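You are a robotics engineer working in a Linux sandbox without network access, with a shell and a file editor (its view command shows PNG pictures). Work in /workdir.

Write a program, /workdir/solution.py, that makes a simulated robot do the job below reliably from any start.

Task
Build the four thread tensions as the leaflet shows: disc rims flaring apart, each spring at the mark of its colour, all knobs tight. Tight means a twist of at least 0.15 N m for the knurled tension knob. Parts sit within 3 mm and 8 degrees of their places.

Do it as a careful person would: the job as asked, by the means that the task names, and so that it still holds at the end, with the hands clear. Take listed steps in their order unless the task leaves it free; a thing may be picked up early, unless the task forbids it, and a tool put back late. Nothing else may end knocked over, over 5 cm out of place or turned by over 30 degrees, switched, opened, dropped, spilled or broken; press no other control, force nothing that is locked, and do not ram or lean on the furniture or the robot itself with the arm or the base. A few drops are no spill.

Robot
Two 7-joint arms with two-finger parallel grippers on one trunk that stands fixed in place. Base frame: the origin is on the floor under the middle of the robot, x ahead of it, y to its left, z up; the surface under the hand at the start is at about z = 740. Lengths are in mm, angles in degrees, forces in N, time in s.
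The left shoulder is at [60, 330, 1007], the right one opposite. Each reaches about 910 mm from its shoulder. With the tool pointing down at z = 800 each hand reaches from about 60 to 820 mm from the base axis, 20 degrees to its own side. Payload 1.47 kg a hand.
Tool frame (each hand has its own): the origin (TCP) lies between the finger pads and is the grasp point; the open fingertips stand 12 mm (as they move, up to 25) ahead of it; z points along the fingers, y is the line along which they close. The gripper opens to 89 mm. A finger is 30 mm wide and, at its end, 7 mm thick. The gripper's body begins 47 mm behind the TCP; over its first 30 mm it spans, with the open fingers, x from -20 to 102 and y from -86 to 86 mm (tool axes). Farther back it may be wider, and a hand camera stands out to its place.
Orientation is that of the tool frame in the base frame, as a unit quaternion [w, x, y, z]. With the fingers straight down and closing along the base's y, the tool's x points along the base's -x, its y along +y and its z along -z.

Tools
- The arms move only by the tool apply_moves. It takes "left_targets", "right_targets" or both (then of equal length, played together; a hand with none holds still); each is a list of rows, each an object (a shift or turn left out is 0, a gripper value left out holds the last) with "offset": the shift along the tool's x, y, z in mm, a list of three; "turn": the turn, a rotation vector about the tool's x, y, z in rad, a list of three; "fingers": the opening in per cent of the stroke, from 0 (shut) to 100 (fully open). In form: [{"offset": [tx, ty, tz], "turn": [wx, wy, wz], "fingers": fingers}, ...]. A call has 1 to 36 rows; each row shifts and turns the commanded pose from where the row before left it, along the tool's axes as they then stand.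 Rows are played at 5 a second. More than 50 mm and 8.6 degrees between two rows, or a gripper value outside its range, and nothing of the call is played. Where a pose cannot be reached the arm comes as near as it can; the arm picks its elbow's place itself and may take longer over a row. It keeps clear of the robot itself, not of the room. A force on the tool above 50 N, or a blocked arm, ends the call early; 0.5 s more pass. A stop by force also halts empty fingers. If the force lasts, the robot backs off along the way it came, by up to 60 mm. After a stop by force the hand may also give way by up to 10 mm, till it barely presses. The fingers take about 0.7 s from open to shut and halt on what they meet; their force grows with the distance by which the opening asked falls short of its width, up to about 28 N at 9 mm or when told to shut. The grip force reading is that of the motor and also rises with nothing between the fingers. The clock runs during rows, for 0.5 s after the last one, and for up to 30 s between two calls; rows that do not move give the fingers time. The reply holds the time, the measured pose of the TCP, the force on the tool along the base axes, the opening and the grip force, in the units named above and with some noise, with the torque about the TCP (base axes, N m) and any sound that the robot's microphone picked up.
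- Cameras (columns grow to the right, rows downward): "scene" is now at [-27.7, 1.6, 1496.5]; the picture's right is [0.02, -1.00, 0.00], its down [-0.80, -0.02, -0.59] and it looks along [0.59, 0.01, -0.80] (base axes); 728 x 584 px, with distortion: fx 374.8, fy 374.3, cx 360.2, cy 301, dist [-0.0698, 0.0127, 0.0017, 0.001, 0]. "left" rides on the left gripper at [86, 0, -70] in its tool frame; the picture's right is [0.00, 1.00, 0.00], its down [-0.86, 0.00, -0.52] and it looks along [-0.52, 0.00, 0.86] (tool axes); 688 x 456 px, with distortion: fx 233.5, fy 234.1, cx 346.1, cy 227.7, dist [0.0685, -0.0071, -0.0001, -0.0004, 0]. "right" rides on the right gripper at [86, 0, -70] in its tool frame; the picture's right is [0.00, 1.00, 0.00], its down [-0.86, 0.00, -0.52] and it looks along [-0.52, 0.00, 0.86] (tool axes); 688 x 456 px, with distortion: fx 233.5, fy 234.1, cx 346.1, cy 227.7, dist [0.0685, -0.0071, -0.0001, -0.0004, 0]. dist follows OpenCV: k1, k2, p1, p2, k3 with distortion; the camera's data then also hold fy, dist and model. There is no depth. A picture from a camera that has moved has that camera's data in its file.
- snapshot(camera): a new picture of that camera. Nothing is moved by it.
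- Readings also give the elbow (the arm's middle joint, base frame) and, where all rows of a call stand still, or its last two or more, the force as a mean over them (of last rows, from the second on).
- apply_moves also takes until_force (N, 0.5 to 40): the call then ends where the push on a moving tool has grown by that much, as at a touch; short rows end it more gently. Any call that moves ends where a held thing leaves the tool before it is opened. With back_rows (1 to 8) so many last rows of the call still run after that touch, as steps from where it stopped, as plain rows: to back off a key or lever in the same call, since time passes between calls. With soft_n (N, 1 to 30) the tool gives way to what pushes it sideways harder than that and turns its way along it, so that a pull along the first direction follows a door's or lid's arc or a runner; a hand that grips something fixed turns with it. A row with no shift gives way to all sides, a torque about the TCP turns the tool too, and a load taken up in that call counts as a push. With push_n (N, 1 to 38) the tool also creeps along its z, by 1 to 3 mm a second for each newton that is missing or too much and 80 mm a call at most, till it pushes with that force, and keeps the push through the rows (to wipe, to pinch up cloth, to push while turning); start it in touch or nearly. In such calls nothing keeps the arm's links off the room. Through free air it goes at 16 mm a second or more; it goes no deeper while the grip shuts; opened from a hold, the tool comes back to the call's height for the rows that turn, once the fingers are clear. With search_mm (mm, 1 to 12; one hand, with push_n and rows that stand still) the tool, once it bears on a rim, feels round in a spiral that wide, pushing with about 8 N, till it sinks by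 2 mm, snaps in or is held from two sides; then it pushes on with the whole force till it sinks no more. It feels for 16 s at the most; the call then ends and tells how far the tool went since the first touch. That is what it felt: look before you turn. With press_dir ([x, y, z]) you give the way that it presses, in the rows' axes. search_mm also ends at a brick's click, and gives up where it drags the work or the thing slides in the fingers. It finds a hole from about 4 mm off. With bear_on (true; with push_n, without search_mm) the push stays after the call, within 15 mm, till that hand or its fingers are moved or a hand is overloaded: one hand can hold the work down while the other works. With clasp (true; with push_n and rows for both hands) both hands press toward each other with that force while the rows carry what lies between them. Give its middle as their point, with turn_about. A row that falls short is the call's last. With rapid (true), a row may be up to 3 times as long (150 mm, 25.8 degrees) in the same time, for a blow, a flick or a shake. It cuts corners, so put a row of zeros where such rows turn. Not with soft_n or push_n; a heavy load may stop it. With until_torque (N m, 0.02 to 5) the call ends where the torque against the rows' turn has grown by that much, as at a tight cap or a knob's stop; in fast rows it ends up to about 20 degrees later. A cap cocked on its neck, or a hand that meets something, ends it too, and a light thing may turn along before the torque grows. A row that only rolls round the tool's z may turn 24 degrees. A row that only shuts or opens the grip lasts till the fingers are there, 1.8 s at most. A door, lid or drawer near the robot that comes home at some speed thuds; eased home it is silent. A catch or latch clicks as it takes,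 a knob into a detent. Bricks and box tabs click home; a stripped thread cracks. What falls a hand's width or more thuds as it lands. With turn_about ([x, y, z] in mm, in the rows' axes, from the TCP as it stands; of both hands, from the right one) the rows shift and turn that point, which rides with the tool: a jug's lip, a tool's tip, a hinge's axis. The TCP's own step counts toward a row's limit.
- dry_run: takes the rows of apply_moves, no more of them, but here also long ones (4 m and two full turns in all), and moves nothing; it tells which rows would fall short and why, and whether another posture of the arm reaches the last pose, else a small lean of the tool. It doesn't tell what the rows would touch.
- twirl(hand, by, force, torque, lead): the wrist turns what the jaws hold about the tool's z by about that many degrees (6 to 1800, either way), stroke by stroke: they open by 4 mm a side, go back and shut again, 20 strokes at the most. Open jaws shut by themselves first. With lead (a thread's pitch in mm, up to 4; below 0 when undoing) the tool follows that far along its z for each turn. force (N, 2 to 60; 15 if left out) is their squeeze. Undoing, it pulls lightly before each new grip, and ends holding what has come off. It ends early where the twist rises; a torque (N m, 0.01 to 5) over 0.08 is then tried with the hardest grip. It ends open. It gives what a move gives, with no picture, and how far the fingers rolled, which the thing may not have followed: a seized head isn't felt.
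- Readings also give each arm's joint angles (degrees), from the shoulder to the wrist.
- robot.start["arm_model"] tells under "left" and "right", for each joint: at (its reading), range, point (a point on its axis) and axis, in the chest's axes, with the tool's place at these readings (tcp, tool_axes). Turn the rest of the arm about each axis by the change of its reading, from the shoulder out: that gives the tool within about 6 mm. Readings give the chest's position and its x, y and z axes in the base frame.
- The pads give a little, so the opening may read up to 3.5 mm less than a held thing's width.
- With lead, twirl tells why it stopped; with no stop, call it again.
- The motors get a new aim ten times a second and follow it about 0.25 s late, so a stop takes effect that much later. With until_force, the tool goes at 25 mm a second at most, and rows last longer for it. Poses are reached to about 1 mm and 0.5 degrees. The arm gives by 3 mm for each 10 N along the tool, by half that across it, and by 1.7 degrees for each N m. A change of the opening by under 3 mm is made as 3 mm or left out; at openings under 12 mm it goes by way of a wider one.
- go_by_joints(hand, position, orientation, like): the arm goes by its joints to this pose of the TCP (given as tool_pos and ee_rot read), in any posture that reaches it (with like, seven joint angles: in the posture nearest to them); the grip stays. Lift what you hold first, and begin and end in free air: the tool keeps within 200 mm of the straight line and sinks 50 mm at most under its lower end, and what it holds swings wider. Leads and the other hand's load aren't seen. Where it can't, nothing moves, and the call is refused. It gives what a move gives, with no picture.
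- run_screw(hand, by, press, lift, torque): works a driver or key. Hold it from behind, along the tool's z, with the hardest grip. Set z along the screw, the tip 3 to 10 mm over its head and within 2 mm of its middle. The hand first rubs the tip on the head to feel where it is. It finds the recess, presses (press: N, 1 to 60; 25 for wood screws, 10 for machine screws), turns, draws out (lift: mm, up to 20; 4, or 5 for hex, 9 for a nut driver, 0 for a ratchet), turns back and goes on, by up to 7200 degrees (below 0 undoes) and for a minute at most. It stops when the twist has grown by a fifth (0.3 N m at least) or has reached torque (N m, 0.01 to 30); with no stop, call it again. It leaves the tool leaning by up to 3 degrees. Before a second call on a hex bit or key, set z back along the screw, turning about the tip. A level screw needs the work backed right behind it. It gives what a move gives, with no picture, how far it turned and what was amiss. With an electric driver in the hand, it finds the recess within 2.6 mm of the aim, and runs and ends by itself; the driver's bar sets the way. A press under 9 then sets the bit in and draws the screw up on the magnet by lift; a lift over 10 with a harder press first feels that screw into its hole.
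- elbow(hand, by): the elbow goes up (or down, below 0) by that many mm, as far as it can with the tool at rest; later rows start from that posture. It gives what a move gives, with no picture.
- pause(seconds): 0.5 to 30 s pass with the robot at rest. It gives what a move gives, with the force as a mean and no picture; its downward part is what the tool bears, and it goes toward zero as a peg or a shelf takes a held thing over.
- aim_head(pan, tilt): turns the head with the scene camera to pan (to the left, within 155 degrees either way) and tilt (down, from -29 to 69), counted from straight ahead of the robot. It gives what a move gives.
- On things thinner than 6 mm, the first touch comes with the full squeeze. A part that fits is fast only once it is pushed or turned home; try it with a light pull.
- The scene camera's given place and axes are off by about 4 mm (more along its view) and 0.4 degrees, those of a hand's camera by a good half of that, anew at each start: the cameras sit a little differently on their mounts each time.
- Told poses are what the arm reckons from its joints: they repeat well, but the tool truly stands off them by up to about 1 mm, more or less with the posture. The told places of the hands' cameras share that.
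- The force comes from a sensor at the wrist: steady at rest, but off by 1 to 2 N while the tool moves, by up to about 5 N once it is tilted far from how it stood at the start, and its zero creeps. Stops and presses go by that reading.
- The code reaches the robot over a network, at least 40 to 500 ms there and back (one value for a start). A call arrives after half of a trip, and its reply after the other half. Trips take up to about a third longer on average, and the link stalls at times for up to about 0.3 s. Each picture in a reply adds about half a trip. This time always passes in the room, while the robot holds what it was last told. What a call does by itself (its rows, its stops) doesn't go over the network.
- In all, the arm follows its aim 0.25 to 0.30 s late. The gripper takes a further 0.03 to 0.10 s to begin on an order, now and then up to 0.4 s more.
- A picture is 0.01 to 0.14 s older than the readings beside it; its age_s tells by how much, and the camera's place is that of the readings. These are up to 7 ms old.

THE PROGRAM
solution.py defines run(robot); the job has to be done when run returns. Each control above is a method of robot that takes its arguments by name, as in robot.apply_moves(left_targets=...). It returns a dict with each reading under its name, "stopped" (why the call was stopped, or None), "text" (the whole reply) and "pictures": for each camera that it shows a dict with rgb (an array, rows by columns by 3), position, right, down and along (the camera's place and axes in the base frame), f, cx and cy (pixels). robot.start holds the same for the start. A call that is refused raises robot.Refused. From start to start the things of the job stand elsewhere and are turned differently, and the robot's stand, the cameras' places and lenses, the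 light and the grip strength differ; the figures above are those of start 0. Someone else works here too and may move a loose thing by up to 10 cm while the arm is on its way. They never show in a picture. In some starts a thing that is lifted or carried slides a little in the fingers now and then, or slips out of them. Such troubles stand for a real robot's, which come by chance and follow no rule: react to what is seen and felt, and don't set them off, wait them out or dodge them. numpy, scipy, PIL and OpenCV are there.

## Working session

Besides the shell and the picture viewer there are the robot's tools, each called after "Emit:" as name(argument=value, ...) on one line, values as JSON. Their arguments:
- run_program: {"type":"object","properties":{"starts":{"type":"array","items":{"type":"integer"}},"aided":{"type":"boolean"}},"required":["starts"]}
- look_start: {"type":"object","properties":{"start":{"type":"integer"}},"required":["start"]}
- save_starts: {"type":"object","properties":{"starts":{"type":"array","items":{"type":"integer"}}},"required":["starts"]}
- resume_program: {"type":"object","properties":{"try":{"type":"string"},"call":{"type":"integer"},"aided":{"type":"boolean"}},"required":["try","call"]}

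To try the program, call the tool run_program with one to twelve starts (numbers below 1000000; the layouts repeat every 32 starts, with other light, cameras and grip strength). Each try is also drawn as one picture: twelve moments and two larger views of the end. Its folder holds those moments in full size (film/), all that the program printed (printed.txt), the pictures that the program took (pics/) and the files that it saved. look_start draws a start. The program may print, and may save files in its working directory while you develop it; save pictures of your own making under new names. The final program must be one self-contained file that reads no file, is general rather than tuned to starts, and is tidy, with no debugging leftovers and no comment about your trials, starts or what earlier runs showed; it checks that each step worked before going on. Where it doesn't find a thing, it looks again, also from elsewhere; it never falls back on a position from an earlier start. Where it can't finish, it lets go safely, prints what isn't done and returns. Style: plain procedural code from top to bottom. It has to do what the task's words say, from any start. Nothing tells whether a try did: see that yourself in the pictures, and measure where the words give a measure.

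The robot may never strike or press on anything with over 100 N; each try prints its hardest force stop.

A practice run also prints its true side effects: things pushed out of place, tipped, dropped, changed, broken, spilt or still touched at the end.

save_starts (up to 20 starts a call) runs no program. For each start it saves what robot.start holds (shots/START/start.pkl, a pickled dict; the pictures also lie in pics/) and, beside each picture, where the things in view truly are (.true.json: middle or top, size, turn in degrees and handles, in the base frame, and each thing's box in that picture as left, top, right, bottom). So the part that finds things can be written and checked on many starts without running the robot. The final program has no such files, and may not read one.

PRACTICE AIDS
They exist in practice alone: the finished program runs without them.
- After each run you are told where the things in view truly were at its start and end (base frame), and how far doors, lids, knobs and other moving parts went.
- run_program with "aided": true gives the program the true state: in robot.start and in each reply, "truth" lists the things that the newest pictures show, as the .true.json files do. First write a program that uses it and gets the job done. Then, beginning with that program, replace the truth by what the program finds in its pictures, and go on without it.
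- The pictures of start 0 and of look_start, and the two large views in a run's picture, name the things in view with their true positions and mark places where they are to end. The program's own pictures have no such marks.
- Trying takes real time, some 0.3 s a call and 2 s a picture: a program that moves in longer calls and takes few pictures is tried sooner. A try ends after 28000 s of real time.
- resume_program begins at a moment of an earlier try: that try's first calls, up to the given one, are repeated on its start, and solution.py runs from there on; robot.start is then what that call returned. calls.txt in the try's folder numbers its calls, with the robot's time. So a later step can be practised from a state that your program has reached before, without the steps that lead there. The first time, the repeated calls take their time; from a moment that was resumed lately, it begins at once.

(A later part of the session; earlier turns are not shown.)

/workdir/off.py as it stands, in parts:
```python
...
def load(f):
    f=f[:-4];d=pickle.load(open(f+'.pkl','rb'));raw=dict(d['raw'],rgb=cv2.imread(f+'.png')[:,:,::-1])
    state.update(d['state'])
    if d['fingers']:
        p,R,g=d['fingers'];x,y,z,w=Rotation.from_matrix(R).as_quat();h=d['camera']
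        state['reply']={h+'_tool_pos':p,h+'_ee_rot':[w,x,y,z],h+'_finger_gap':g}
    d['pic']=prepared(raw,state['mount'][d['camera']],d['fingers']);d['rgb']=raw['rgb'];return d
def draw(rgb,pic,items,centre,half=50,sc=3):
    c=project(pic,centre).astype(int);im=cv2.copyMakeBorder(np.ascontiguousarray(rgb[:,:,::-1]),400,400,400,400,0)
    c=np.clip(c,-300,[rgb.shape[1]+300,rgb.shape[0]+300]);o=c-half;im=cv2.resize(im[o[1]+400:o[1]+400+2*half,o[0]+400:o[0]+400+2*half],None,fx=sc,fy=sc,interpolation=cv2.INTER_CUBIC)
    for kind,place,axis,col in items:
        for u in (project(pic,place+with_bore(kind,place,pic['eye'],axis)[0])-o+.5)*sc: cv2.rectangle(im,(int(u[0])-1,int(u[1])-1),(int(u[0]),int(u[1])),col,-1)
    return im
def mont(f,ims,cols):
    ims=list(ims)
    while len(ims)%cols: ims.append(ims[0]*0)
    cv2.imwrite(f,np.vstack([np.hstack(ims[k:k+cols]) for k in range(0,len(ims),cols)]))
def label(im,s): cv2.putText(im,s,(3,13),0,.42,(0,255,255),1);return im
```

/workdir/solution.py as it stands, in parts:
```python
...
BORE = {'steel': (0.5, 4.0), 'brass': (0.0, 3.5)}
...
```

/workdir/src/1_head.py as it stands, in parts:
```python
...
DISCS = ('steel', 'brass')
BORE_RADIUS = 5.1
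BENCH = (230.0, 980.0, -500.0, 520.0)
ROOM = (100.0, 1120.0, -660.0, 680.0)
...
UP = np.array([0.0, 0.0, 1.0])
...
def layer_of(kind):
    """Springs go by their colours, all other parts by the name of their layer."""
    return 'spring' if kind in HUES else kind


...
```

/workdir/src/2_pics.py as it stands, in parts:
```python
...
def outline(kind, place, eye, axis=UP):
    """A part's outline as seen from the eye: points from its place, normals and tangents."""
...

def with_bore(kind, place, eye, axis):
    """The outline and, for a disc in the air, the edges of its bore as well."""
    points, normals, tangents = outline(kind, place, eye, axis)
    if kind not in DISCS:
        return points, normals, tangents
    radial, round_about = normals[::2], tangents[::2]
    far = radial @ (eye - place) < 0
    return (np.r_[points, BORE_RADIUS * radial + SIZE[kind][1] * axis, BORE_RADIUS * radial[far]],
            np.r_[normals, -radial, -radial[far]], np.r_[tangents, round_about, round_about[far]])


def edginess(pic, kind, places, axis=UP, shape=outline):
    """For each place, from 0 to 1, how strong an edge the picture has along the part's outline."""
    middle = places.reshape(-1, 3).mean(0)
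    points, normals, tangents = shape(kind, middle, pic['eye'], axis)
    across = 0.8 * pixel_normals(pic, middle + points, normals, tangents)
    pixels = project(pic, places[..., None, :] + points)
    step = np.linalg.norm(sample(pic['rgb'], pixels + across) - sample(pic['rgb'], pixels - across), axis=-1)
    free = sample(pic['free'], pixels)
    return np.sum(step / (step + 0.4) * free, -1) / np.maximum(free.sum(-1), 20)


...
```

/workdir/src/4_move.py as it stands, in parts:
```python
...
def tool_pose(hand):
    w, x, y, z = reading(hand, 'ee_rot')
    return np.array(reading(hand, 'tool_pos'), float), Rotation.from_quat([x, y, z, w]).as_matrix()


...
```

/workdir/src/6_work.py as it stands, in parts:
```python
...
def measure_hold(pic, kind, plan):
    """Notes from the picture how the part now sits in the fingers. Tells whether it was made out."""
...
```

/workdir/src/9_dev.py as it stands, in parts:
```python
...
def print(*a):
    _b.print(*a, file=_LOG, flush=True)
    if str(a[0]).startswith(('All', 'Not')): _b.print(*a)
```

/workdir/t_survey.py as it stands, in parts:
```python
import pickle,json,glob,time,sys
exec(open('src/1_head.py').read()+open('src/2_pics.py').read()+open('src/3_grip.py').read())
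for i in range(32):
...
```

```bash
cd /workdir && cat src/6_work.py src/9_dev.py; cat off.py t2.py t4.py mk.sh
```

```text
# ---------------------------------------------------------------- planning a grip

def opening(kind):
    return SIZE[layer_of(kind)][0] + (10 if kind in DISCS else 13)


def planned_hold(kind, tilt):
    """Where a part's place is to be in the tool frame when it is gripped at this tilt."""
    axes = tool_axes(0, tilt)
    tip = fingertip(SIZE[layer_of(kind)][0])
    if kind in DISCS:
        return np.array([0, 0, tip - 11]) - 2 * axes[2]
    through = np.array([-0.24 * tilt * (kind != 'knob'), 0, tip])
    lowest = np.array([-15.0 * np.sign(tilt), 0, tip])
    spare = {'bush': 2.0, 'spring': 3.0, 'knob': 6.0}[layer_of(kind)]
    return through - axes[2] * (spare + axes[2] @ (through - lowest))


def best_yaw(hand, place, hold, tilt, body, maps, wish, give=0.0):
    """The cost, the tool's axes and the rise above the place that suit best for working there.

    maps are height maps, each with the cost of touching it. The tool may stay up to give higher.
    """
    best = (np.inf, None, 0.0)
    for turn in np.arange(-105, 106, 15):
        yaw = outward(hand, place) + turn
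        axes = tool_axes(yaw, tilt)
        position = place - axes @ hold
        near, far = sorted(stretch(hand, np.r_[position[:2], z], axes) for z in (position[2], TRAVEL + 10))
        if near < 200 or far > WRIST_REACH:
            continue
        points = position + body @ axes.T
        lift = np.clip(1 - clearance(maps[1][0], points), 0, give)
        cost = (turn / 60) ** 2 + ((yaw - wish) / 60) ** 2 + (max(far - 590, 0) + max(310 - near, 0)) / 25 + lift / 10
        cost += sum(price for heights, price in maps if clearance(heights, points) + lift < 0.5)
        if cost < best[0]:
            best = (cost, axes, lift)
    return best


def priced_maps(heights):
    maps = [(widened(heights, margin), price) for margin, price in ((2, 100), (4, 6), (8, 2), (14, 1))]
    return maps + [(widened(state['clutter'], margin), price) for margin, price in ((2, 8), (10, 2))]


def plan_job(part, goal, index=None, hands=HANDS):
    """The best hand, tilt and headings to take a part and put it at a goal, on a stud or on the bench."""
    kind = part['kind']
    body = gripper_points(opening(kind))
    from_maps, to_maps = priced_maps(skyline(but_part=part)), priced_maps(skyline(part, index))
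    give = 0 if index is None else max(STUD_TOP - 14 - goal[2], 0)
    best = None
    for hand, tilt in itertools.product(hands, (0,) if kind == 'knob' and index is not None else (0, 12, 24, 34, 44)):
        hold = planned_hold(kind, tilt)
        take = best_yaw(hand, part['place'], hold, tilt, body, from_maps, outward(hand, part['place']))
        put = best_yaw(hand, goal, hold, tilt, body, to_maps, 0, give)
        cost = take[0] + put[0] + (((tilt - 24) / 12) ** 2 if kind != 'knob' else tilt / 12)
        if cost < (best['cost'] if best else 60):
            best = {'cost': cost, 'hand': hand, 'tilt': tilt, 'hold': hold, 'take': take[1], 'put': put[1],
                    'goal': goal, 'lift': put[2], 'index': index}
    return best


def free_spots():
    """Places in front of the robot where there is room to stand a part."""
    taken = widened(np.maximum(skyline(), state['clutter']), 50)
    spots = grid((340, 480, -120, 160), TABLE, 20).reshape(-1, 3)
    spots = spots[taken[cells(spots)] == TABLE]
    return spots[np.argsort(apart(spots, [400, 20, 0]))]


def plan_part(part, index):
    """A plan straight to the stud, or else one to a free spot from where there is such a plan."""
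    seat = np.r_[stud_top(state['panel']['scene'], index)[:2], seat_height(state['built'][index])]
    plan = plan_job(part, seat, index)
    for spot in free_spots()[:1] if not plan else ():
        plan = plan_job(part, spot)
        if plan:
            plan['cost'] += 30
    return plan


# ---------------------------------------------------------------- taking a part

def is_genuine(pic, kind, place):
    """Whether what stands there has such a part's hole, or its cap if it is a knob."""
    width, height = SIZE[layer_of(kind)]
    ring = np.array([level(angle) for angle in range(0, 360, 20)])

    def share(surface, radius):
        return sample(likeness(pic, surface), project(pic, place + height * UP + radius * ring)).mean()

    def brightness(radius):
        return sample(pic['value'], project(pic, place + height * UP + radius * ring)).mean()

    if kind == 'bush':
        return share('bush', 7.5) > 0.6 and share('bush', 3) > 0.5
    if kind == 'knob':
        return share('bush', 12) > 0.5 and share('bush', 5) < 0.4
    if kind in HUES:
        return share(kind, 6.3) > 0.55 and brightness(2) < 0.8 * brightness(6.3)
    return True


def close_look(hand, part):
    """Looks for the part round about where it was and notes its place. Tells whether it is there."""
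    pic, kind = look(hand), part['kind']
    others = [other['place'] for other in state['parts'] if other is not part and other['kind'] == kind]
    found = [best_place(pic, kind, part['place'], 9)]
    if found[0][1] < 0.55:
        found = [(place, score) for place, score in sightings(pic, kind, around(part['place'], 115))
                 if not panel_area(place) and all(apart(place, other) > 15 for other in others)]
    for place, score in found:
        if score >= 0.55 and is_genuine(pic, kind, place):
            part['place'] = fit_outline([pic], kind, place, UP, np.eye(3)[:2])[0]
            part['score'] = 1.0
            return True
    return False


def forget(part):
    state['parts'] = [other for other in state['parts'] if other is not part]


def is_held(hand, kind):
    return abs(reading(hand, 'finger_gap') - SIZE[layer_of(kind)][0]) < 3.5


def take(part, index, plan):
    """Picks the part up. Gives the plan with its place in the tool frame, or None if that failed."""
    kind = part['kind']
    for _ in range(4):
        hand, axes, expected = plan['hand'], plan['take'], part['place']
        travel(hand, expected - axes @ plan['hold'] + 55 * UP, axes, gap=opening(kind))
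        if not close_look(hand, part):
            forget(part)
            return None
        if apart(part['place'], expected) < 6:
            break
        plan = plan_part(part, index)
        if not plan:
            return None
    else:
        return None
    grip = part['place'] - axes @ plan['hold']
    if not (glide(hand, (grip + 36 * UP, axes), step=15, until_force=6)
            and glide(hand, (grip + 6 * UP, axes), step=15, until_force=5)
            and glide(hand, (grip, axes), step=2, until_force=5)):
        rise(hand)
        return None
    position, axes = tool_pose(hand)
    set_fingers(hand, SIZE[layer_of(kind)][0] - SQUEEZE)
    if not is_held(hand, kind):
        set_fingers(hand, opening(kind))
        rise(hand)
        return None
    forget(part)
    plan['hold'], plan['axis'] = (part['place'] - position) @ axes, axes[2]
    rise(hand, position[2] + 14, step=4)
    rise(hand)
    return plan


# ---------------------------------------------------------------- putting it on its stud

def measure_hold(pic, kind, plan):
    """Notes from the picture how the part now sits in the fingers. Tells whether it was made out."""
    position, axes = tool_pose(plan['hand'])
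    place, axis, pivot = position + axes @ plan['hold'], axes @ plan['axis'], axes[:, 1]
    middle = axis * SIZE[layer_of(kind)][1] / 2
    ways = np.array([np.cross(UP, pivot), pivot])
    shifts = np.array(list(itertools.product(np.arange(-12, 12.1, 0.5), (-1, -0.5, 0, 0.5, 1))))
    best = (-np.inf, None, None)
    for turn in (0,) if kind == 'knob' else range(-20, 21, 5):
        along = turned(pivot * turn) @ axis
        places = place + middle - turned(pivot * turn) @ middle + shifts @ ways
        scores = edginess(pic, kind, places, along, with_bore) - 0.005 * np.abs(shifts).sum(1) - 0.002 * abs(turn)
        if kind not in DISCS:
            scores += 0.3 * contrast(pic, kind, places, along)
        if scores.max() > best[0]:
            best = (scores.max(), places[np.argmax(scores)], along)
    place, axis, strength = fit_outline([pic], kind, *best[1:], ways, () if kind == 'knob' else pivot, with_bore)
    plan['strength'] = strength
    if strength > 0.2:
        plan['hold'], plan['axis'] = (place - position) @ axes, axis @ axes
    return strength > 0.2


def upright_axes(kind, plan):
    """The planned axes for putting, turned so that the part as it is held stands upright."""
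    axis = plan['put'] @ plan['axis']
    lean = np.degrees(np.arcsin(np.cross(axis, UP) @ plan['put'][:, 1]))
    return plan['put'] if kind == 'knob' or abs(lean) < 3 else turned(plan['put'][:, 1] * lean) @ plan['put']


def thread_on(kind, plan):
    """Brings the held part over its stud and lowers it until the stud is in its hole."""
    hand, index = plan['hand'], plan['index']
    stud = stud_top(state['panel'][hand], index)
    depth = 2.0 if kind == 'knob' else 6.0
    for shift in ((0, 0), (0, 0), (1.2, 0), (-1.2, 0), (0, 1.2), (0, -1.2), (2.4, 0), (-2.4, 0)):
        axes = upright_axes(kind, plan)
        ahead, aside = np.cross(UP, axes[:, 1]), axes[:, 1]
        travel(hand, stud - 75 * ahead + 22 * UP - axes @ plan['hold'], axes)
        if not is_held(hand, kind):
            return False
        pic = look(hand)
        measure_hold(pic, kind, plan)
        panel = refit_panel(pic, state['panel'][hand], state['colours'])
        stud = stud if panel is None else stud_top(panel, index)
        axes = upright_axes(kind, plan)
        touch = stud + shift[0] * ahead + shift[1] * aside - axes @ plan['hold']
        glide(hand, (touch + 22 * UP, axes), step=25)
        glide(hand, (touch + 10 * UP, axes), step=6, until_force=3)
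        glide(hand, (touch + 3 * UP, axes), step=3, until_force=2)
        if not is_held(hand, kind):
            return False
        position, axes = tool_pose(hand)
        glide(hand, (np.r_[position[:2], touch[2] - 7], axes), step=0.7, until_force=1.5)
        if kind == 'knob':
            command('apply_moves', **{f'{hand}_targets': [{'offset': [0, 0, 0]}] * 3}, push_n=6, search_mm=3)
        if touch[2] - tool_pose(hand)[0][2] > depth:
            return is_held(hand, kind)
        rise(hand, touch[2] + 22)
    return False


def lower_and_release(kind, plan):
    """Lowers the part as far as the fingers have room, lets go and draws back."""
    hand = plan['hand']
    position, axes = tool_pose(hand)
    drop = (position + axes @ plan['hold'])[2] - plan['goal'][2] - max(plan['lift'], 1.5)
    glide(hand, (position - drop * UP, axes), step=4, settle=0, until_force=4)
    set_fingers(hand, opening(kind))
    rise(hand, STUD_TOP + 42, step=15)


def is_seated(kind, plan):
    """Whether a picture shows the part at its level on the stud."""
    pic = look(plan['hand'])
    seat = np.r_[stud_top(state['panel'][plan['hand']], plan['index'])[:2], plan['goal'][2]]
    places = grid(around(seat, 2), seat[2], 0.5).reshape(-1, 3)
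    return edginess(pic, kind, places, UP).max() > 0.3


def screw_down(plan):
    """Runs the knob down its stud until it is tight. Tells whether it ended tight at its level."""
    hand, seat = plan['hand'], plan['goal']
    position, axes = tool_pose(hand)
    middle = np.r_[(position + axes @ plan['hold'])[:2], seat[2] + 29]
    stops = 0
    for _ in range(9):
        reply = command('twirl', hand=hand, by=1440, force=15, torque=TIGHT, lead=THREAD_LEAD)
        stops = stops + 1 if 'torque asked for' in (reply['stopped'] or '') else 0
        if stops == 2:
            break
        glide(hand, (middle + 4 * UP, plan['put']), (middle, plan['put']))
    glide(hand, (middle + 45 * UP, tool_pose(hand)[1]), (middle + 55 * UP, plan['put']), step=15)
    pic = look(hand)
    panel = refit_panel(pic, state['panel'][hand], state['colours'])
    stud = stud_top(state['panel'][hand] if panel is None else panel, plan['index'])
    places = stud + np.arange(-20, 5, 0.25)[:, None] * UP
    scores = contrast(pic, 'knob', places) + edginess(pic, 'knob', places)
    height = places[np.argmax(scores), 2] - stud[2] + STUD_TOP
    print('  knob height', height, scores.max())
    return stops == 2 and scores.max() > 0.8 and abs(height - seat[2]) < 2.5


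def stand_on_bench(kind, plan):
    """Sets the held part down at a free spot, for the other hand or another grip."""
    hand, axes = plan['hand'], plan['put']
    position = plan['goal'] - axes @ plan['hold']
    travel(hand, position + 6 * UP, axes)
    glide(hand, (position, axes), step=1, until_force=2)
    set_fingers(hand, opening(kind))
    rise(hand)
    state['parts'].append({'kind': kind, 'place': plan['goal'], 'score': 1.0})


# ---------------------------------------------------------------- the job

def choose(kind, index):
    """The part of this kind that is surest and easiest to take, with its plan."""
    options = [(part, plan_part(part, index)) for part in state['parts'] if part['kind'] == kind]
    options = [(part, plan) for part, plan in options if plan]
    return min(options, key=lambda option: option[1]['cost'] + 40 * max(0.7 - option[0]['score'], 0), default=None)


def add_layer(index):
    """Puts the next part on this stud."""
    layer = LAYERS[state['built'][index]]
    kind = state['colours'][index] if layer == 'spring' else layer
    for _ in range(10):
        for hand in list(state['working']):
            if is_wound(hand):
                park(hand)
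        option = choose(kind, index)
        if not option:
            survey()
            continue
        plan = take(option[0], index, option[1])
        if not plan:
            continue
        if plan['index'] is None:
            stand_on_bench(kind, plan)
            continue
        if not thread_on(kind, plan):
            raise Trouble(f'the {layer} would not go on')
        if kind == 'knob':
            done = screw_down(plan)
        else:
            lower_and_release(kind, plan)
            done = is_seated(kind, plan)
        if not done:
            raise Trouble(f'the {layer} is not seated')
        state['built'][index] += 1
        return
    raise Trouble(f'no {layer} could be put on the {state["colours"][index]} stud')


def run(robot):
    state.clear()
    state.update(robot=robot, reply=robot.start, working=set(), parts=[], pins=[], built=[0] * 4,
                 mount={camera: np.zeros(6) for camera in (*HANDS, 'scene')})
    try:
        for hand in reversed(HANDS):
            unwind(hand, *parking_pose(hand))
        find_panel()
        for hand in HANDS:
            calibrate(hand)
        survey()
        for index in [0] * len(LAYERS) + [1, 2, 3] * len(LAYERS):
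            add_layer(index)
        print('All four tensions are built.')
    except Trouble as trouble:
        print(f'Not finished: {trouble}.')
    for hand in list(state['working']):
        park(hand)


# ---- dev
import pickle as _pk, copy as _cp, time as _tm
_L = {'n': 0, 'truth': []}
def _r(v, d=1): return np.round(v, d).tolist() if v is not None else None
def _st():
    return _cp.deepcopy({k: v for k, v in state.items() if k not in ('robot', 'reply', 'ground', 'wood', 'clutter')})
def look(camera):
    rep = state['robot'].snapshot(camera=camera)
    raw = rep['pictures'][camera]
    fingers = (*tool_pose(camera), reading(camera, 'finger_gap')) if camera in HANDS else None
    _L['n'] += 1
    t = rep.get('truth'); _L['truth'] = t if isinstance(t, list) else (t or {}).get('things', [])
    import inspect
    fr = inspect.stack()[1]
    loc = fr.frame.f_locals
    name = f"p{_L['n']:03d}_{fr.function}_{loc.get('kind') or (loc.get('part') or {}).get('kind') or camera}"
    cv2.imwrite(name + '.png', raw['rgb'][:, :, ::-1])
    _pk.dump({'raw': {k: v for k, v in raw.items() if k != 'rgb'}, 'fingers': fingers, 'camera': camera, 'truth': _L['truth'], 'state': _st(),
              'loc': {k: _cp.deepcopy(loc[k]) for k in ('plan', 'part', 'kind', 'index') if k in loc}}, open(name + '.pkl', 'wb'))
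    _L['name'] = name
    return prepared(raw, state['mount'][camera], fingers)
def _near(place, kind=None):
    c = [t for t in _L['truth'] if 'centre' in t and (kind is None or layer_of(kind) in t['name'])]
    if not c: return None
    t = min(c, key=lambda t: np.linalg.norm(np.array(t['centre']) - place))
    return t
def _wrap(name, after):
    f = globals()[name]
    def g(*a, **k):
        out = f(*a, **k)
        after(out, *a, **k)
        return out
    globals()[name] = g
def _t(): return f"[{state['reply']['t']:.0f}]"
def _cmd(out, name, **k):
    if out.get('stopped'):
        h = 'left' if 'left_targets' in k or k.get('hand') == 'left' else 'right'
        print('    stop', name, k.get('until_force'), out['stopped'][:40], _r(out[h + '_tool_pos']), out[h + '_ft_force'])
    snd = [l for l in out['text'].split('\n') if 'sound' in l.lower() or 'heard' in l.lower()]
    if snd: print('    SOUND', snd)
    if name == 'twirl': print('    twirl', out.get('fingers rolled'), out.get('strokes'), _r(out[k['hand'] + '_tool_pos']), out[k['hand'] + '_ft_force'], [l for l in out['text'].split('\n') if 'twist' in l or 'stop' in l])
_wrap('command', _cmd)
_wrap('calibrate', lambda o, h: print(_t(), 'cal', h, _r(state['mount'][h], 2), _r(state['panel'][h], 2)))
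_wrap('survey', lambda o: print(_t(), 'survey', _r(state['mount']['scene'][:3]), ' '.join(f"{p['kind']}({p['place'][0]:.0f},{p['place'][1]:.0f}){p['score']:.2f}" for p in state['parts'])))
def _ch(o, kind, index):
    print(_t(), '== choose', kind, index, o and (_r(o[0]['place']), o[1]['hand'], 'tilt', o[1]['tilt'], 'cost', _r(o[1]['cost']), 'yaws', _r([heading(o[1][k][:, 1]) + 90 for k in ('take', 'put')], 0), 'lift', _r(o[1]['lift']), o[1]['index']))
_wrap('choose', _ch)
def _cl(o, hand, part):
    t = _near(part['place'], part['kind'])
    print('  close', _L['name'], o, _r(part['place']), t and ('err', _r(part['place'][:2] - t['centre'][:2]), 'tilt', t['tilt']))
_wrap('close_look', _cl)
_wrap('take', lambda o, part, *a: print('  take', bool(o), o and (reading(o['hand'], 'finger_gap'), _r(o['hold']), _r(reading(o['hand'], 'joint angles'), 0))))
def _mh(o, pic, kind, plan):
    p, R = tool_pose(plan['hand']); mid = p + R @ (plan['hold'] + plan['axis'] * SIZE[layer_of(kind)][1] / 2)
    t = _near(mid, kind)
    print('  hold', _L['name'], o, _r(plan['hold']), 'lean', _r(np.degrees(np.arccos(np.clip((R @ plan['axis'])[2], -1, 1)))), 'gap', reading(plan['hand'], 'finger_gap'), t and ('err', _r(mid - t['centre']), 'tilt', t['tilt']))
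_wrap('measure_hold', _mh)
_wrap('refit_panel', lambda o, pic, panel, c: print('  refit', None if o is None else _r(o - panel, 2)))
_wrap('thread_on', lambda o, kind, plan: print('  thread', o, _r(tool_pose(plan['hand'])[0] + tool_pose(plan['hand'])[1] @ plan['hold']), reading(plan['hand'], 'ft_force')))
def _se(o, kind, plan):
    t = _near(plan['goal'], kind)
    print('  seated', _L['name'], o, t and (t['centre'], t['tilt']))
_wrap('is_seated', _se)
_wrap('screw_down', lambda o, plan: print('  screwed', o))
def _gl(o, hand, *poses, **k):
    p, R = tool_pose(hand); e = p - poses[-1][0]
    if o and (np.linalg.norm(e) > 4.5 or _L.get('all')):
        print('    off', hand, _r(poses[-1][0]), _r(e), _r(np.degrees(Rotation.from_matrix(R @ poses[-1][1].T).as_rotvec())), 'stretch', _r(stretch(hand, *poses[-1]), 0), _r(reading(hand, 'joint angles'), 0), [l[:200] for l in state['reply']['text'].split('\n') if not l.startswith(('left_', 'right_', 'chest', 'head', 't:')) and 'joints allow' not in l])
_wrap('glide', _gl)

if 0: _wrap('travel', lambda o, h, g, R, **k: print('    J', h[0], _r(g, 0), _r(angles_of(R, 0), 0), _r(reading(h, 'joint angles'), 0)))
def _cmd2(out, name, **k):
    if k.get('search_mm'): print('    search', [l[:300] for l in out['text'].split('\n') if not l.startswith(('left_', 'right_', 'chest', 'head', 't:')) and 'joints allow' not in l])
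    if name == 'go_by_joints': print('    J', k['hand'], out[k['hand'] + '_joint angles'])
_wrap('command', _cmd2)
import builtins as _b
_LOG = open('log.txt', 'w')
def print(*a):
    _b.print(*a, file=_LOG, flush=True)
    if str(a[0]).startswith(('All', 'Not')): _b.print(*a)
import pickle,json,glob,time,sys
exec(''.join(open(f).read() for f in sorted(glob.glob('/workdir/src/[1-8]_*.py'))))
def old(f,mount):
    d=pickle.load(open(f,'rb'));h='left' if np.linalg.norm(np.array(d['last']['left_tool_pos'])-d['pic']['position'])<130 else 'right'
    state['reply']=d['last']
    return prepared(d['pic'],mount,(*tool_pose(h),reading(h,'finger_gap'))),h
def load(f):
    f=f[:-4];d=pickle.load(open(f+'.pkl','rb'));raw=dict(d['raw'],rgb=cv2.imread(f+'.png')[:,:,::-1])
    state.update(d['state'])
    if d['fingers']:
        p,R,g=d['fingers'];x,y,z,w=Rotation.from_matrix(R).as_quat();h=d['camera']
        state['reply']={h+'_tool_pos':p,h+'_ee_rot':[w,x,y,z],h+'_finger_gap':g}
    d['pic']=prepared(raw,state['mount'][d['camera']],d['fingers']);d['rgb']=raw['rgb'];return d
def draw(rgb,pic,items,centre,half=50,sc=3):
    c=project(pic,centre).astype(int);im=cv2.copyMakeBorder(np.ascontiguousarray(rgb[:,:,::-1]),400,400,400,400,0)
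    c=np.clip(c,-300,[rgb.shape[1]+300,rgb.shape[0]+300]);o=c-half;im=cv2.resize(im[o[1]+400:o[1]+400+2*half,o[0]+400:o[0]+400+2*half],None,fx=sc,fy=sc,interpolation=cv2.INTER_CUBIC)
    for kind,place,axis,col in items:
        for u in (project(pic,place+with_bore(kind,place,pic['eye'],axis)[0])-o+.5)*sc: cv2.rectangle(im,(int(u[0])-1,int(u[1])-1),(int(u[0]),int(u[1])),col,-1)
    return im
def mont(f,ims,cols):
    ims=list(ims)
    while len(ims)%cols: ims.append(ims[0]*0)
    cv2.imwrite(f,np.vstack([np.hstack(ims[k:k+cols]) for k in range(0,len(ims),cols)]))
def label(im,s): cv2.putText(im,s,(3,13),0,.42,(0,255,255),1);return im
exec(open('off.py').read())
ims=[]
for f in sys.argv[1:]:
    d=load(f);pic=d['pic'];loc=d['loc']
    if 'close_look' in f:
        part=loc['part'];kind=part['kind'];pl,sc=best_place(pic,kind,part['place'],9);pl,ax,n=fit_outline([pic],kind,pl,UP,np.eye(3)[:2]);txt=f'{sc:.2f} {n:.2f}'
    elif 'seated' in f:
        kind=loc['kind'];plan=loc['plan'];pl=np.r_[stud_top(state['panel'][plan['hand']],plan['index'])[:2],plan['goal'][2]];ax=UP;txt=''
    else:
        kind=loc['kind'];plan=loc['plan'];p,R=tool_pose(plan['hand']);ok=measure_hold(pic,kind,plan);pl=p+R@plan['hold'];ax=R@plan['axis'];txt=f"{ok} {plan['hold'].round(1)}"
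    ims.append(label(draw(d['rgb'],pic,[(kind,pl,ax,(0,0,255))],pl),f.split('/')[-1][:4]+' '+txt))
mont('v/m1.png',ims,5)
exec(open('off.py').read())
import os
np.set_printoptions(precision=1,suppress=True,sign=' ',floatmode='fixed')
out=[]
for d0 in sys.argv[1:]:
  for f in sorted(glob.glob(d0+'/p*thread_on_*.png')):
    n=int(os.path.basename(f)[1:4]);c=glob.glob(f'{d0}/p{n-1:03d}_close*png')
    if not c: continue
    d=load(c[0]);part=d['loc']['part'];kind=part['kind'];pl,sc=best_place(d['pic'],kind,part['place'],9)
    if sc<.55: continue
    a=fit_outline([d['pic']],kind,pl,UP,np.eye(3)[:2])
    T=[t for t in d['truth'] if layer_of(kind) in t['name'] and apart(t['centre'],pl)<5]
    R0=d['fingers'][1];e0=(a[0]-T[0]['centre'])*[1,1,0] if T else None
    d=load(f);pic=d['pic'];plan=d['loc']['plan'];p,R=tool_pose(plan['hand']);h0=plan['hold'].copy()
    t=time.time();measure_hold(pic,kind,plan);ah=np.cross(UP,R[:,1])
    mid=p+R@(plan['hold']+plan['axis']*SIZE[layer_of(kind)][1]/2)
    T=[t for t in d['truth'] if layer_of(kind) in t['name'] and np.linalg.norm(t['centre']-mid)<9]
    base=np.r_[state['panel'][plan['hand']][:2],0]
    dh=R@(plan['hold']-h0)
    out.append((layer_of(kind),f"{d0[-2:]} {n:3d} {kind:6s} {plan['hand'][0]} t{plan['tilt']:2d} close {sc:.2f} {a[2]:.2f} hold {plan['strength']:.2f} d {np.array([dh@ah,dh@R[:,1]])} lean {np.degrees(np.arcsin(R@plan['axis']@ah)):4.1f} "+(f"e {np.array([(mid-T[0]['centre'])@ah,(mid-T[0]['centre'])[2]])} {T[0]['tilt']}" if T else '')))
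for k,s in sorted(out): print(s)
#!/bin/bash
cd /workdir
if [ "$1" = final ]; then cat src/[1-8]_*.py > solution.py; else cat src/[1-9]_*.py > solution.py; fi
python3 -c "import solution"
```

View /workdir/start0/pics/000_scene.png

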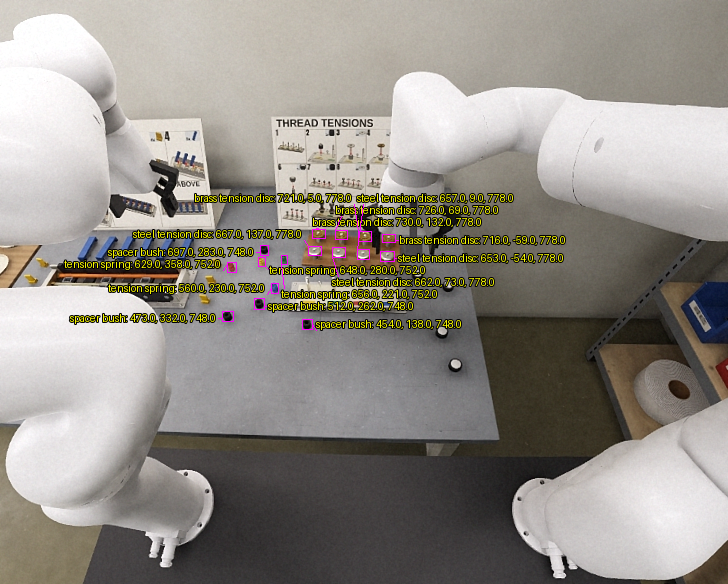

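```bash
cd /workdir && ls runs/ && ls runs/012_start0 | head -50 && sed -n 1,80p runs/012_start0/log.txt | cut -c1-220
```

```text
003_start7
004_start0
005_start0
006_start0
007_start0
008_start0
009_start0
010_start0
011_start0
012_start0
012_start1
012_start2
calls.txt
film
film.png
log.txt
p001_find_panel_scene.pkl
p001_find_panel_scene.png
p002_calibrate_left.pkl
p002_calibrate_left.png
p003_calibrate_left.pkl
p003_calibrate_left.png
p004_calibrate_left.pkl
p004_calibrate_left.png
p005_calibrate_left.pkl
p005_calibrate_left.png
p006_calibrate_left.pkl
p006_calibrate_left.png
p007_calibrate_left.pkl
p007_calibrate_left.png
p008_calibrate_left.pkl
p008_calibrate_left.png
p009_calibrate_left.pkl
p009_calibrate_left.png
p010_calibrate_right.pkl
p010_calibrate_right.png
p011_calibrate_right.pkl
p011_calibrate_right.png
p012_calibrate_right.pkl
p012_calibrate_right.png
p013_calibrate_right.pkl
p013_calibrate_right.png
p014_calibrate_right.pkl
p014_calibrate_right.png
p015_calibrate_right.pkl
p015_calibrate_right.png
p016_calibrate_right.pkl
p016_calibrate_right.png
p017_calibrate_right.pkl
p017_calibrate_right.png
p018_survey_scene.pkl
p018_survey_scene.png
p019_close_look_bush.pkl
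p019_close_look_bush.png
p020_thread_on_bush.pkl
p020_thread_on_bush.png
p021_thread_on_bush.pkl
p021_thread_on_bush.png
p022_is_seated_bush.pkl
p022_is_seated_bush.png
p023_close_look_steel.pkl
p023_close_look_steel.png
    J right [-8.6, -20.3, -13.7, 132.8, -4.9, 67.1, -19.3]
    J left [-9.8, -20.2, -12.4, 132.9, -4.8, 67.0, -19.6]
[39] cal left [0.97, 1.57, 2.63, 0.07, 0.19, -0.26] [510.21, 42.97, 758.51, -0.6]
[70] cal right [-0.77, -2.04, 4.39, -0.28, -0.02, -0.07] [511.17, 44.34, 758.08, 0.05]
[78] survey [3.1, 0.8, -1.0] knob(350,-202)0.85 knob(434,-182)0.78 knob(574,-212)0.78 knob(608,-136)0.73 steel(654,-56)0.91 steel(664,72)0.91 steel(659,8)0.89 steel(668,136)0.83 steel(738,34)0.57 steel(735,-31)0.54 steel
[78] == choose bush 0 ([698.5, 283.0, 740.0], 'left', 'tilt', 24, 'cost', 1.4, 'yaws', [-4.0, -37.0], 'lift', 0.0, 0)
  close p019_close_look_bush True [697.0, 281.2, 740.0] ('err', [-0.0, -1.8], 'tilt', 0)
  take True (19.6, [-7.6, 0.1, 30.5], [15.0, 22.0, -11.0, 110.0, 9.0, 24.0, -6.0])
  hold p020_thread_on_bush True [-8.2, -0.5, 30.3] lean 1.1 gap 19.6 ('err', [0.0, -1.0, -0.9], 'tilt', 0)
  refit [-0.85, 1.17, 0.33, -0.02]
    stop apply_moves 1.5 stopped in row 12 (left hand): the force [536.0, 139.3, 846.5] [-0.3, 0.1, 0.7]
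  hold p021_thread_on_bush True [-7.7, -0.0, 30.5] lean 1.2 gap 19.6 ('err', [0.2, -0.8, -0.7], 'tilt', 0)
  refit [-0.84, 0.88, 0.11, 0.02]
  thread True [540.1, 136.7, 811.6] [-0.4, -0.2, 0.5]
  seated p022_is_seated_bush True ([540.0, 138.0, 766.0], 0)
[138] == choose steel 0 ([663.5, 72.0, 776.0], 'left', 'tilt', 24, 'cost', 2.1, 'yaws', [-23.0, -22.0], 'lift', 0.0, 0)
  close p023_close_look_steel True [661.6, 71.7, 776.0] ('err', [-0.4, -1.3], 'tilt', 0)
  take True (33.6, [-0.7, -0.3, 15.9], [31.0, 25.0, -8.0, 106.0, 7.0, 25.0, -5.0])
  hold p024_thread_on_steel True [-2.9, 0.0, 17.7] lean 3.6 gap 33.6 ('err', [-1.6, -0.7, -2.2], 'tilt', 0)
  refit [-1.48, 0.63, 0.51, -0.02]
    stop apply_moves 1.5 stopped in row 13 (left hand): the force [534.4, 138.3, 832.1] [-1.0, 0.2, 0.6]
  hold p025_thread_on_steel True [-3.3, -0.4, 18.7] lean 0.9 gap 33.6 ('err', [-1.1, -1.1, -2.8], 'tilt', 4)
  refit [-1.29, 0.73, 0.16, -0.07]
    stop apply_moves 1.5 stopped in row 13 (left hand): the force [534.1, 138.1, 832.2] [-0.5, 0.1, 0.8]
  hold p026_thread_on_steel True [-3.3, 0.1, 18.5] lean 0.8 gap 33.6 ('err', [-1.0, -1.0, -2.9], 'tilt', 5)
  refit [-1.42, 0.5, 0.51, -0.05]
    stop apply_moves 1.5 stopped in row 14 (left hand): the force [535.7, 137.6, 832.7] [-0.3, 0.1, 1.2]
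  hold p027_thread_on_steel True [-3.4, 0.1, 18.8] lean 0.2 gap 33.6 ('err', [-0.6, -1.0, -3.1], 'tilt', 5)
  refit [-1.42, 0.57, 0.41, -0.05]
  thread True [539.3, 137.0, 811.5] [-0.3, 0.1, 0.7]
  seated p028_is_seated_steel True ([540.0, 138.0, 776.0], 0)
[234] == choose brass 0 ([717.5, -63.0, 776.0], 'right', 'tilt', 34, 'cost', 6.1, 'yaws', [52.0, 14.0], 'lift', 15.6, 0)
  close p029_close_look_brass True [717.1, -59.8, 776.0] ('err', [1.1, -0.8], 'tilt', 0)
  take True (33.2, [-1.8, 0.6, 15.0], [-6.0, 37.0, 30.0, 96.0, 7.0, 22.0, -43.0])
  hold p030_thread_on_brass True [-0.7, -0.2, 14.4] lean 0.3 gap 33.2 ('err', [1.4, 0.2, 1.7], 'tilt', 1)
  refit [0.24, 0.49, 1.41, 0.02]
  thread True [541.5, 137.5, 811.5] [-0.7, 1.3, 0.3]
  seated p031_is_seated_brass True ([540.0, 138.0, 780.0], 0)
[282] == choose yellow 0 ([649.0, 280.5, 740.0], 'left', 'tilt', 24, 'cost', 0.1, 'yaws', [-5.0, -7.0], 'lift', 0.0, 0)
  close p032_close_look_yellow True [647.5, 278.9, 740.0] ('err', [-0.5, -1.1], 'tilt', 0)
  take True (14.8, [-8.9, 0.1, 31.9], [23.0, 15.0, -18.0, 122.0, 11.0, 20.0, -8.0])
  hold p033_thread_on_yellow True [-8.9, 0.1, 32.0] lean 0.5 gap 14.8 ('err', [-0.3, -1.3, -0.8], 'tilt', 0)
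  refit [-1.57, 0.1, 0.35, 0.01]
  thread True [538.6, 135.7, 811.7] [0.0, 0.3, 0.8]
  seated p034_is_seated_yellow True ([539.0, 137.0, 794.0], 0)
[329] == choose knob 0 ([349.5, -201.5, 740.0], 'left', 'tilt', 0, 'cost', 0.1, 'yaws', [-61.0, -7.0], 'lift', 0.0, 0)
  close p035_close_look_knob True [351.2, -198.5, 740.0] None
  take True (27.6, [0.2, -0.6, 31.1], [52.0, 30.0, 11.0, 90.0, -6.0, 61.0, 4.0])
  hold p036_thread_on_knob True [-0.6, -0.1, 31.0] lean 0.2 gap 27.6 None
  refit [-0.82, 0.43, 0.93, -0.07]
    stop apply_moves 1.5 stopped in row 11 (left hand): the force [540.9, 135.5, 847.4] [0.1, -0.2, 0.1]
    stop apply_moves None stopped in row 3 (left hand): it sank an [540.2, 136.5, 844.0] [0.8, 0.2, 0.5]
    search ['the left tool went since the first touch: [-0.8, 1.1, -3.3]', 'stopped in row 3 (left hand): it sank and bears again, or is held from two sides; the commanded pose is now the measured one']
  thread True [539.9, 136.9, 813.0] [0.8, 0.2, 0.5]
    twirl 1080.0 7 [540.1, 136.5, 841.1] [0.0, -0.2, 0.2] []
    stop twirl None the twist at the wrist rose to the torqu [539.8, 136.4, 832.8] [0.2, -0.3, 0.1]
    twirl 1059.0 8 [539.8, 136.4, 832.8] [0.2, -0.3, 0.1] ['stopped: the twist at the wrist rose to the torque asked for']
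    stop twirl None the twist at the wrist rose to the torqu [539.8, 136.8, 834.2] [0.1, -0.3, 0.1]
    twirl 0.0 2 [539.8, 136.8, 834.2] [0.1, -0.3, 0.1] ['stopped: the twist at the wrist rose to the torque asked for']
  refit [-0.16, 1.44, 1.66, -0.11]
  knob height 804.5 1.9934353232383728
  screwed True
[537] == choose bush 1 ([511.5, 262.0, 740.0], 'right', 'tilt', 24, 'cost', 2.7, 'yaws', [53.0, 55.0], 'lift', 17.6, 1)
  close p038_close_look_bush True [512.7, 261.5, 740.0] ('err', [0.7, -0.5], 'tilt', 0)
  take True (20.0, [-8.2, -0.2, 30.4], [66.0, 44.0, -19.0, 78.0, 20.0, 38.0, -12.0])
  hold p039_thread_on_bush True [-8.8, 0.2, 30.2] lean 1.1 gap 20.0 ('err', [1.4, -0.4, -0.6], 'tilt', 0)
  refit [-0.03, 0.34, -0.3, -0.05]
  thread True [540.5, 76.0, 810.5] [-0.8, 0.5, 0.2]
  seated p040_is_seated_bush True ([540.0, 77.0, 766.0], 0)
[584] == choose bush 2 ([453.5, 137.0, 740.0], 'right', 'tilt', 24, 'cost', 2.5, 'yaws', [50.0, 50.0], 'lift', 17.6, 2)
  close p041_close_look_bush True [455.3, 137.4, 740.0] ('err', [1.3, -0.6], 'tilt', 0)
  take True (20.0, [-8.4, 0.2, 29.6], [72.0, 19.0, -23.0, 116.0, 17.0, 23.0, -12.0])
  hold p042_thread_on_bush True [-8.5, 0.5, 29.5] lean 3.5 gap 20.0 ('err', [0.7, -0.2, -0.5], 'tilt', 0)
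  refit [0.04, 0.27, -0.44, -0.07]
  thread True [540.3, 13.9, 811.2] [-0.9, 0.7, 0.2]
  seated p043_is_seated_bush True ([540.0, 15.0, 766.0], 0)
[626] == choose bush 3 ([472.0, 333.0, 740.0], 'right', 'tilt', 34, 'cost', 3.1, 'yaws', [58.0, 45.0], 'lift', 17.7, 3)
  close p044_close_look_bush True [474.0, 332.0, 740.0] ('err', [1.0, 0.0], 'tilt', 0)
  take True (19.6, [-11.4, -0.1, 29.5], [74.0, 47.0, -22.0, 77.0, 31.0, 26.0, -18.0])
  hold p045_thread_on_bush True [-11.6, 0.3, 29.3] lean 1.8 gap 19.6 ('err', [0.9, -0.4, -0.4], 'tilt', 0)
```

```bash
cd /workdir && cat > t5.py <<'E'
exec(open('off.py').read())
ims=[]
for f in sys.argv[1:]:
    d=load(f);pic=d['pic'];loc=d['loc']
    kind=loc['kind'];plan=loc['plan'];p,R=tool_pose(plan['hand']);pl0=p+R@plan['hold'];ax0=R@plan['axis']
    ok=measure_hold(pic,kind,plan);pl=p+R@plan['hold'];ax=R@plan['axis']
    ims.append(label(draw(d['rgb'],pic,[(kind,pl0,ax0,(0,255,0)),(kind,pl,ax,(0,0,255))],pl+8*UP,half=36,sc=5),f.split('/')[-1][:4]+f" t{plan['tilt']}"))
mont('v/m1.png',ims,4)
E
python3 t5.py $(ls runs/012_start0/p*thread_on_{bush,yellow,red,green,blue}.png | head -8) && python3 t4.py runs/012_start0 runs/012_start2 | grep -v -e steel -e brass
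```

```text
t0  20 bush   l t24 close 0.69 0.58 hold 0.74 d [-0.4 -0.7] lean -0.3 e [ 0.6 -0.9] 0
t0  39 bush   r t24 close 0.85 0.59 hold 0.59 d [-0.4  0.4] lean -0.6 e [ 0.4 -0.6] 0
t0  42 bush   r t24 close 0.56 0.54 hold 0.60 d [ 0.0  0.3] lean  1.7 e [ 0.3 -0.5] 0
t0  45 bush   r t34 close 0.87 0.58 hold 0.58 d [-2.5  0.2] lean 10.0 e [-0.8 -0.4] 0
t2  20 bush   l t24 close 0.71 0.53 hold 0.68 d [-0.1 -1.0] lean  2.5 e [-0.5 -0.7] 0
t2  37 bush   l t12 close 0.87 0.60 hold 0.73 d [-1.1 -0.3] lean  6.6 e [ 0.3 -0.3] 0
t2  43 bush   l t12 close 0.93 0.60 hold 0.68 d [-0.6 -0.8] lean  5.4 e [ 0.1 -0.3] 0
t2  49 bush   l t24 close 0.95 0.58 hold 0.71 d [ 0.0 -0.5] lean  2.7 e [-0.0  0.1] 0
t0  36 knob   l t 0 close 1.00 0.81 hold 0.64 d [-0.9  0.4] lean  0.2 
t0  97 knob   l t 0 close 1.00 0.81 hold 0.61 d [-1.4 -0.2] lean  0.1 e [-0.3 -0.2] 1
t0 100 knob   r t 0 close 0.99 0.78 hold 0.66 d [-0.5  0.2] lean  0.1 
t0 103 knob   r t 0 close 1.00 0.79 hold 0.65 d [ 0.3 -0.1] lean  0.2 
t2  34 knob   l t 0 close 0.97 0.77 hold 0.58 d [-0.2 -0.3] lean -0.2 
t0  33 yellow l t24 close 1.00 0.50 hold 0.62 d [ 0.1 -0.1] lean  0.4 e [-0.1 -0.8] 0
t0  87 green  l t24 close 0.99 0.40 hold 0.70 d [-2.0 -0.3] lean  1.6 e [-1.4 -0.5] 0
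t0  91 red    l t24 close 1.00 0.48 hold 0.72 d [-0.9  0.1] lean  2.4 e [ 0.2  0.6] 0
t0  94 blue   l t24 close 0.97 0.43 hold 0.73 d [-1.2  0.6] lean  2.3 e [-0.3 -0.2] 0
t2  30 yellow l t24 close 0.99 0.43 hold 0.63 d [-1.0  0.5] lean  3.2 e [-0.2  0.2] 0
```

View /workdir/v/m1.png

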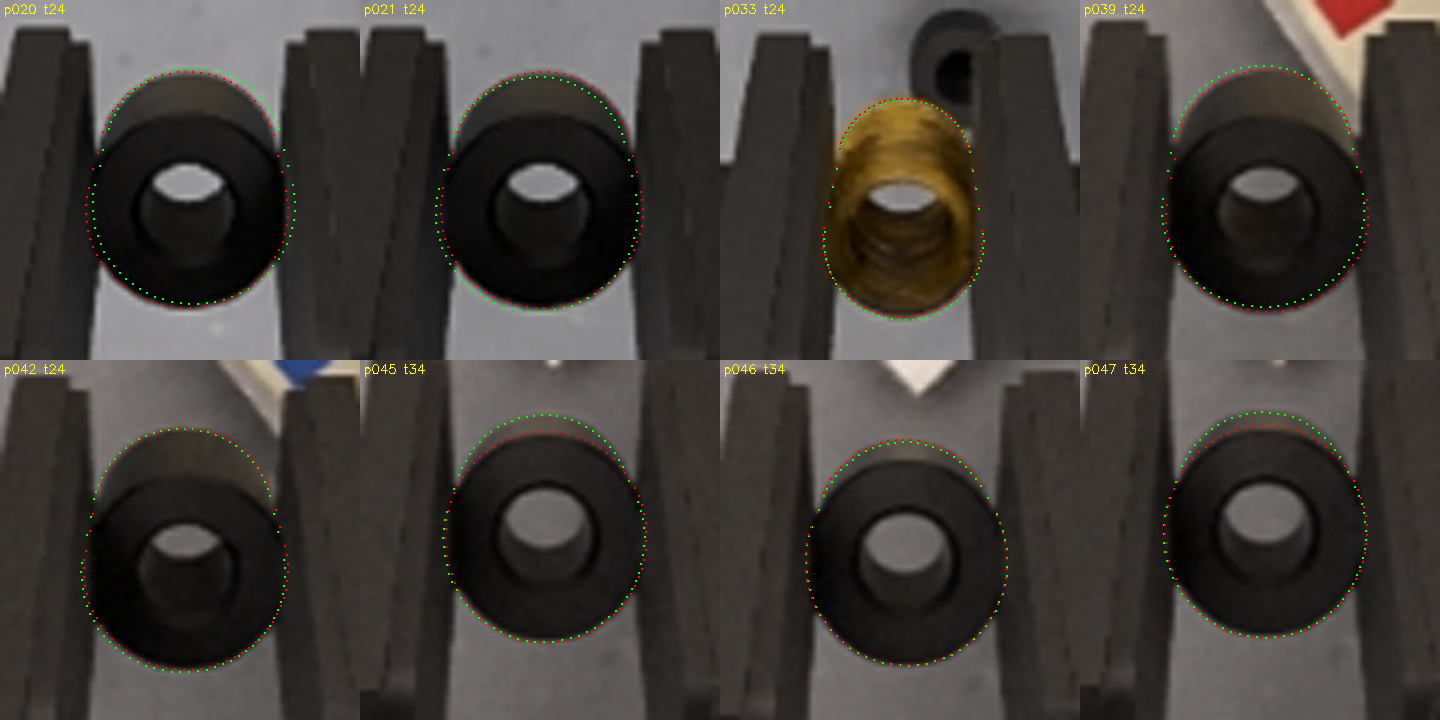

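```bash
cd /workdir && python3 - <<'E'
import re
s=open('src/2_pics.py').read()
a=s.index('def with_bore'); b=s.index('def edginess')
s=s[:a]+'''def with_bore(kind, place, eye, axis):
    """The outline and, for a part in the air, the edges of its bore as far as they are in sight."""
    points, normals, tangents = outline(kind, place, eye, axis)
    if kind == 'knob':
        return points, normals, tangents
    radius, low, high = BORE[layer_of(kind)]
    radial, round_about = normals[:72:2], tangents[:72:2]
    sight = eye - place - radius * radial
    through = radius * radial + sight * ((high - low) / (sight @ axis))[:, None]
    seen = np.linalg.norm(through - (high - low) * axis, axis=1) < radius
    return (np.r_[points, radius * radial + high * axis, radius * radial[seen] + low * axis],
            np.r_[normals, -radial, -radial[seen]], np.r_[tangents, round_about, round_about[seen]])


'''+s[b:]
open('src/2_pics.py','w').write(s)
s=open('src/1_head.py').read()
s=s.replace("BORE_RADIUS = 5.1\n","BORE = {'bush': (4.8, 0.5, 15.5), 'steel': (5.1, 0.0, 4.0), 'brass': (5.1, 0.0, 4.0), 'spring': (5.1, 1.0, 23.0)}\n")
open('src/1_head.py','w').write(s)
E
cat > t6.py <<'E'
exec(open('off.py').read())
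for lay,pat,rs in (('bush','bush',(4.4,4.6,4.8,5.0,5.2)),('spring','[yrg][eer][lde]*',(4.7,4.9,5.1,5.3,5.5))):
  fs=sorted(glob.glob(f'runs/012_start[02]/p*thread_on_{pat}.png'))[:8]
  for r in rs:
    BORE[lay]=(r,*BORE[lay][1:]);o=[];l=[]
    for f in fs:
        d=load(f);plan=d['loc']['plan'];kind=d['loc']['kind'];measure_hold(d['pic'],kind,plan);o.append(plan['strength']);p,R=tool_pose(plan['hand'])
        l.append(np.degrees(np.arcsin(R@plan['axis']@np.cross(UP,R[:,1]))))
    print(lay,r,np.mean(o).round(3),np.round(l,1))
E
python3 t6.py
```

```text
bush 4.4 0.554 [  0.7   1.1   1.7   2.4   0.9   1.2   1.4 -10.5]
bush 4.6 0.559 [  0.2   0.3   0.8   1.3   0.4   0.8   0.7 -11.1]
bush 4.8 0.534 [-0.6 -0.5 -0.1  0.3 -0.3  0.1  0.   1. ]
bush 5.0 0.499 [-2.  -2.  -1.3 -1.1 -1.7 -1.1 -1.5  0.5]
bush 5.2 0.487 [-3.4 -3.2 -3.2 -2.  15.4 -2.6 -2.4  4.4]
spring 4.7 0.522 [2.7 2.8 2.9 2.9 4.1]
spring 4.9 0.535 [1.7 1.7 1.8 2.4 3.4]
spring 5.1 0.549 [1.  1.4 1.7 1.6 2.8]
spring 5.3 0.553 [0.3 0.8 1.  1.2 1.8]
spring 5.5 0.548 [-0.1  0.3  0.4  0.6  1.4]
```

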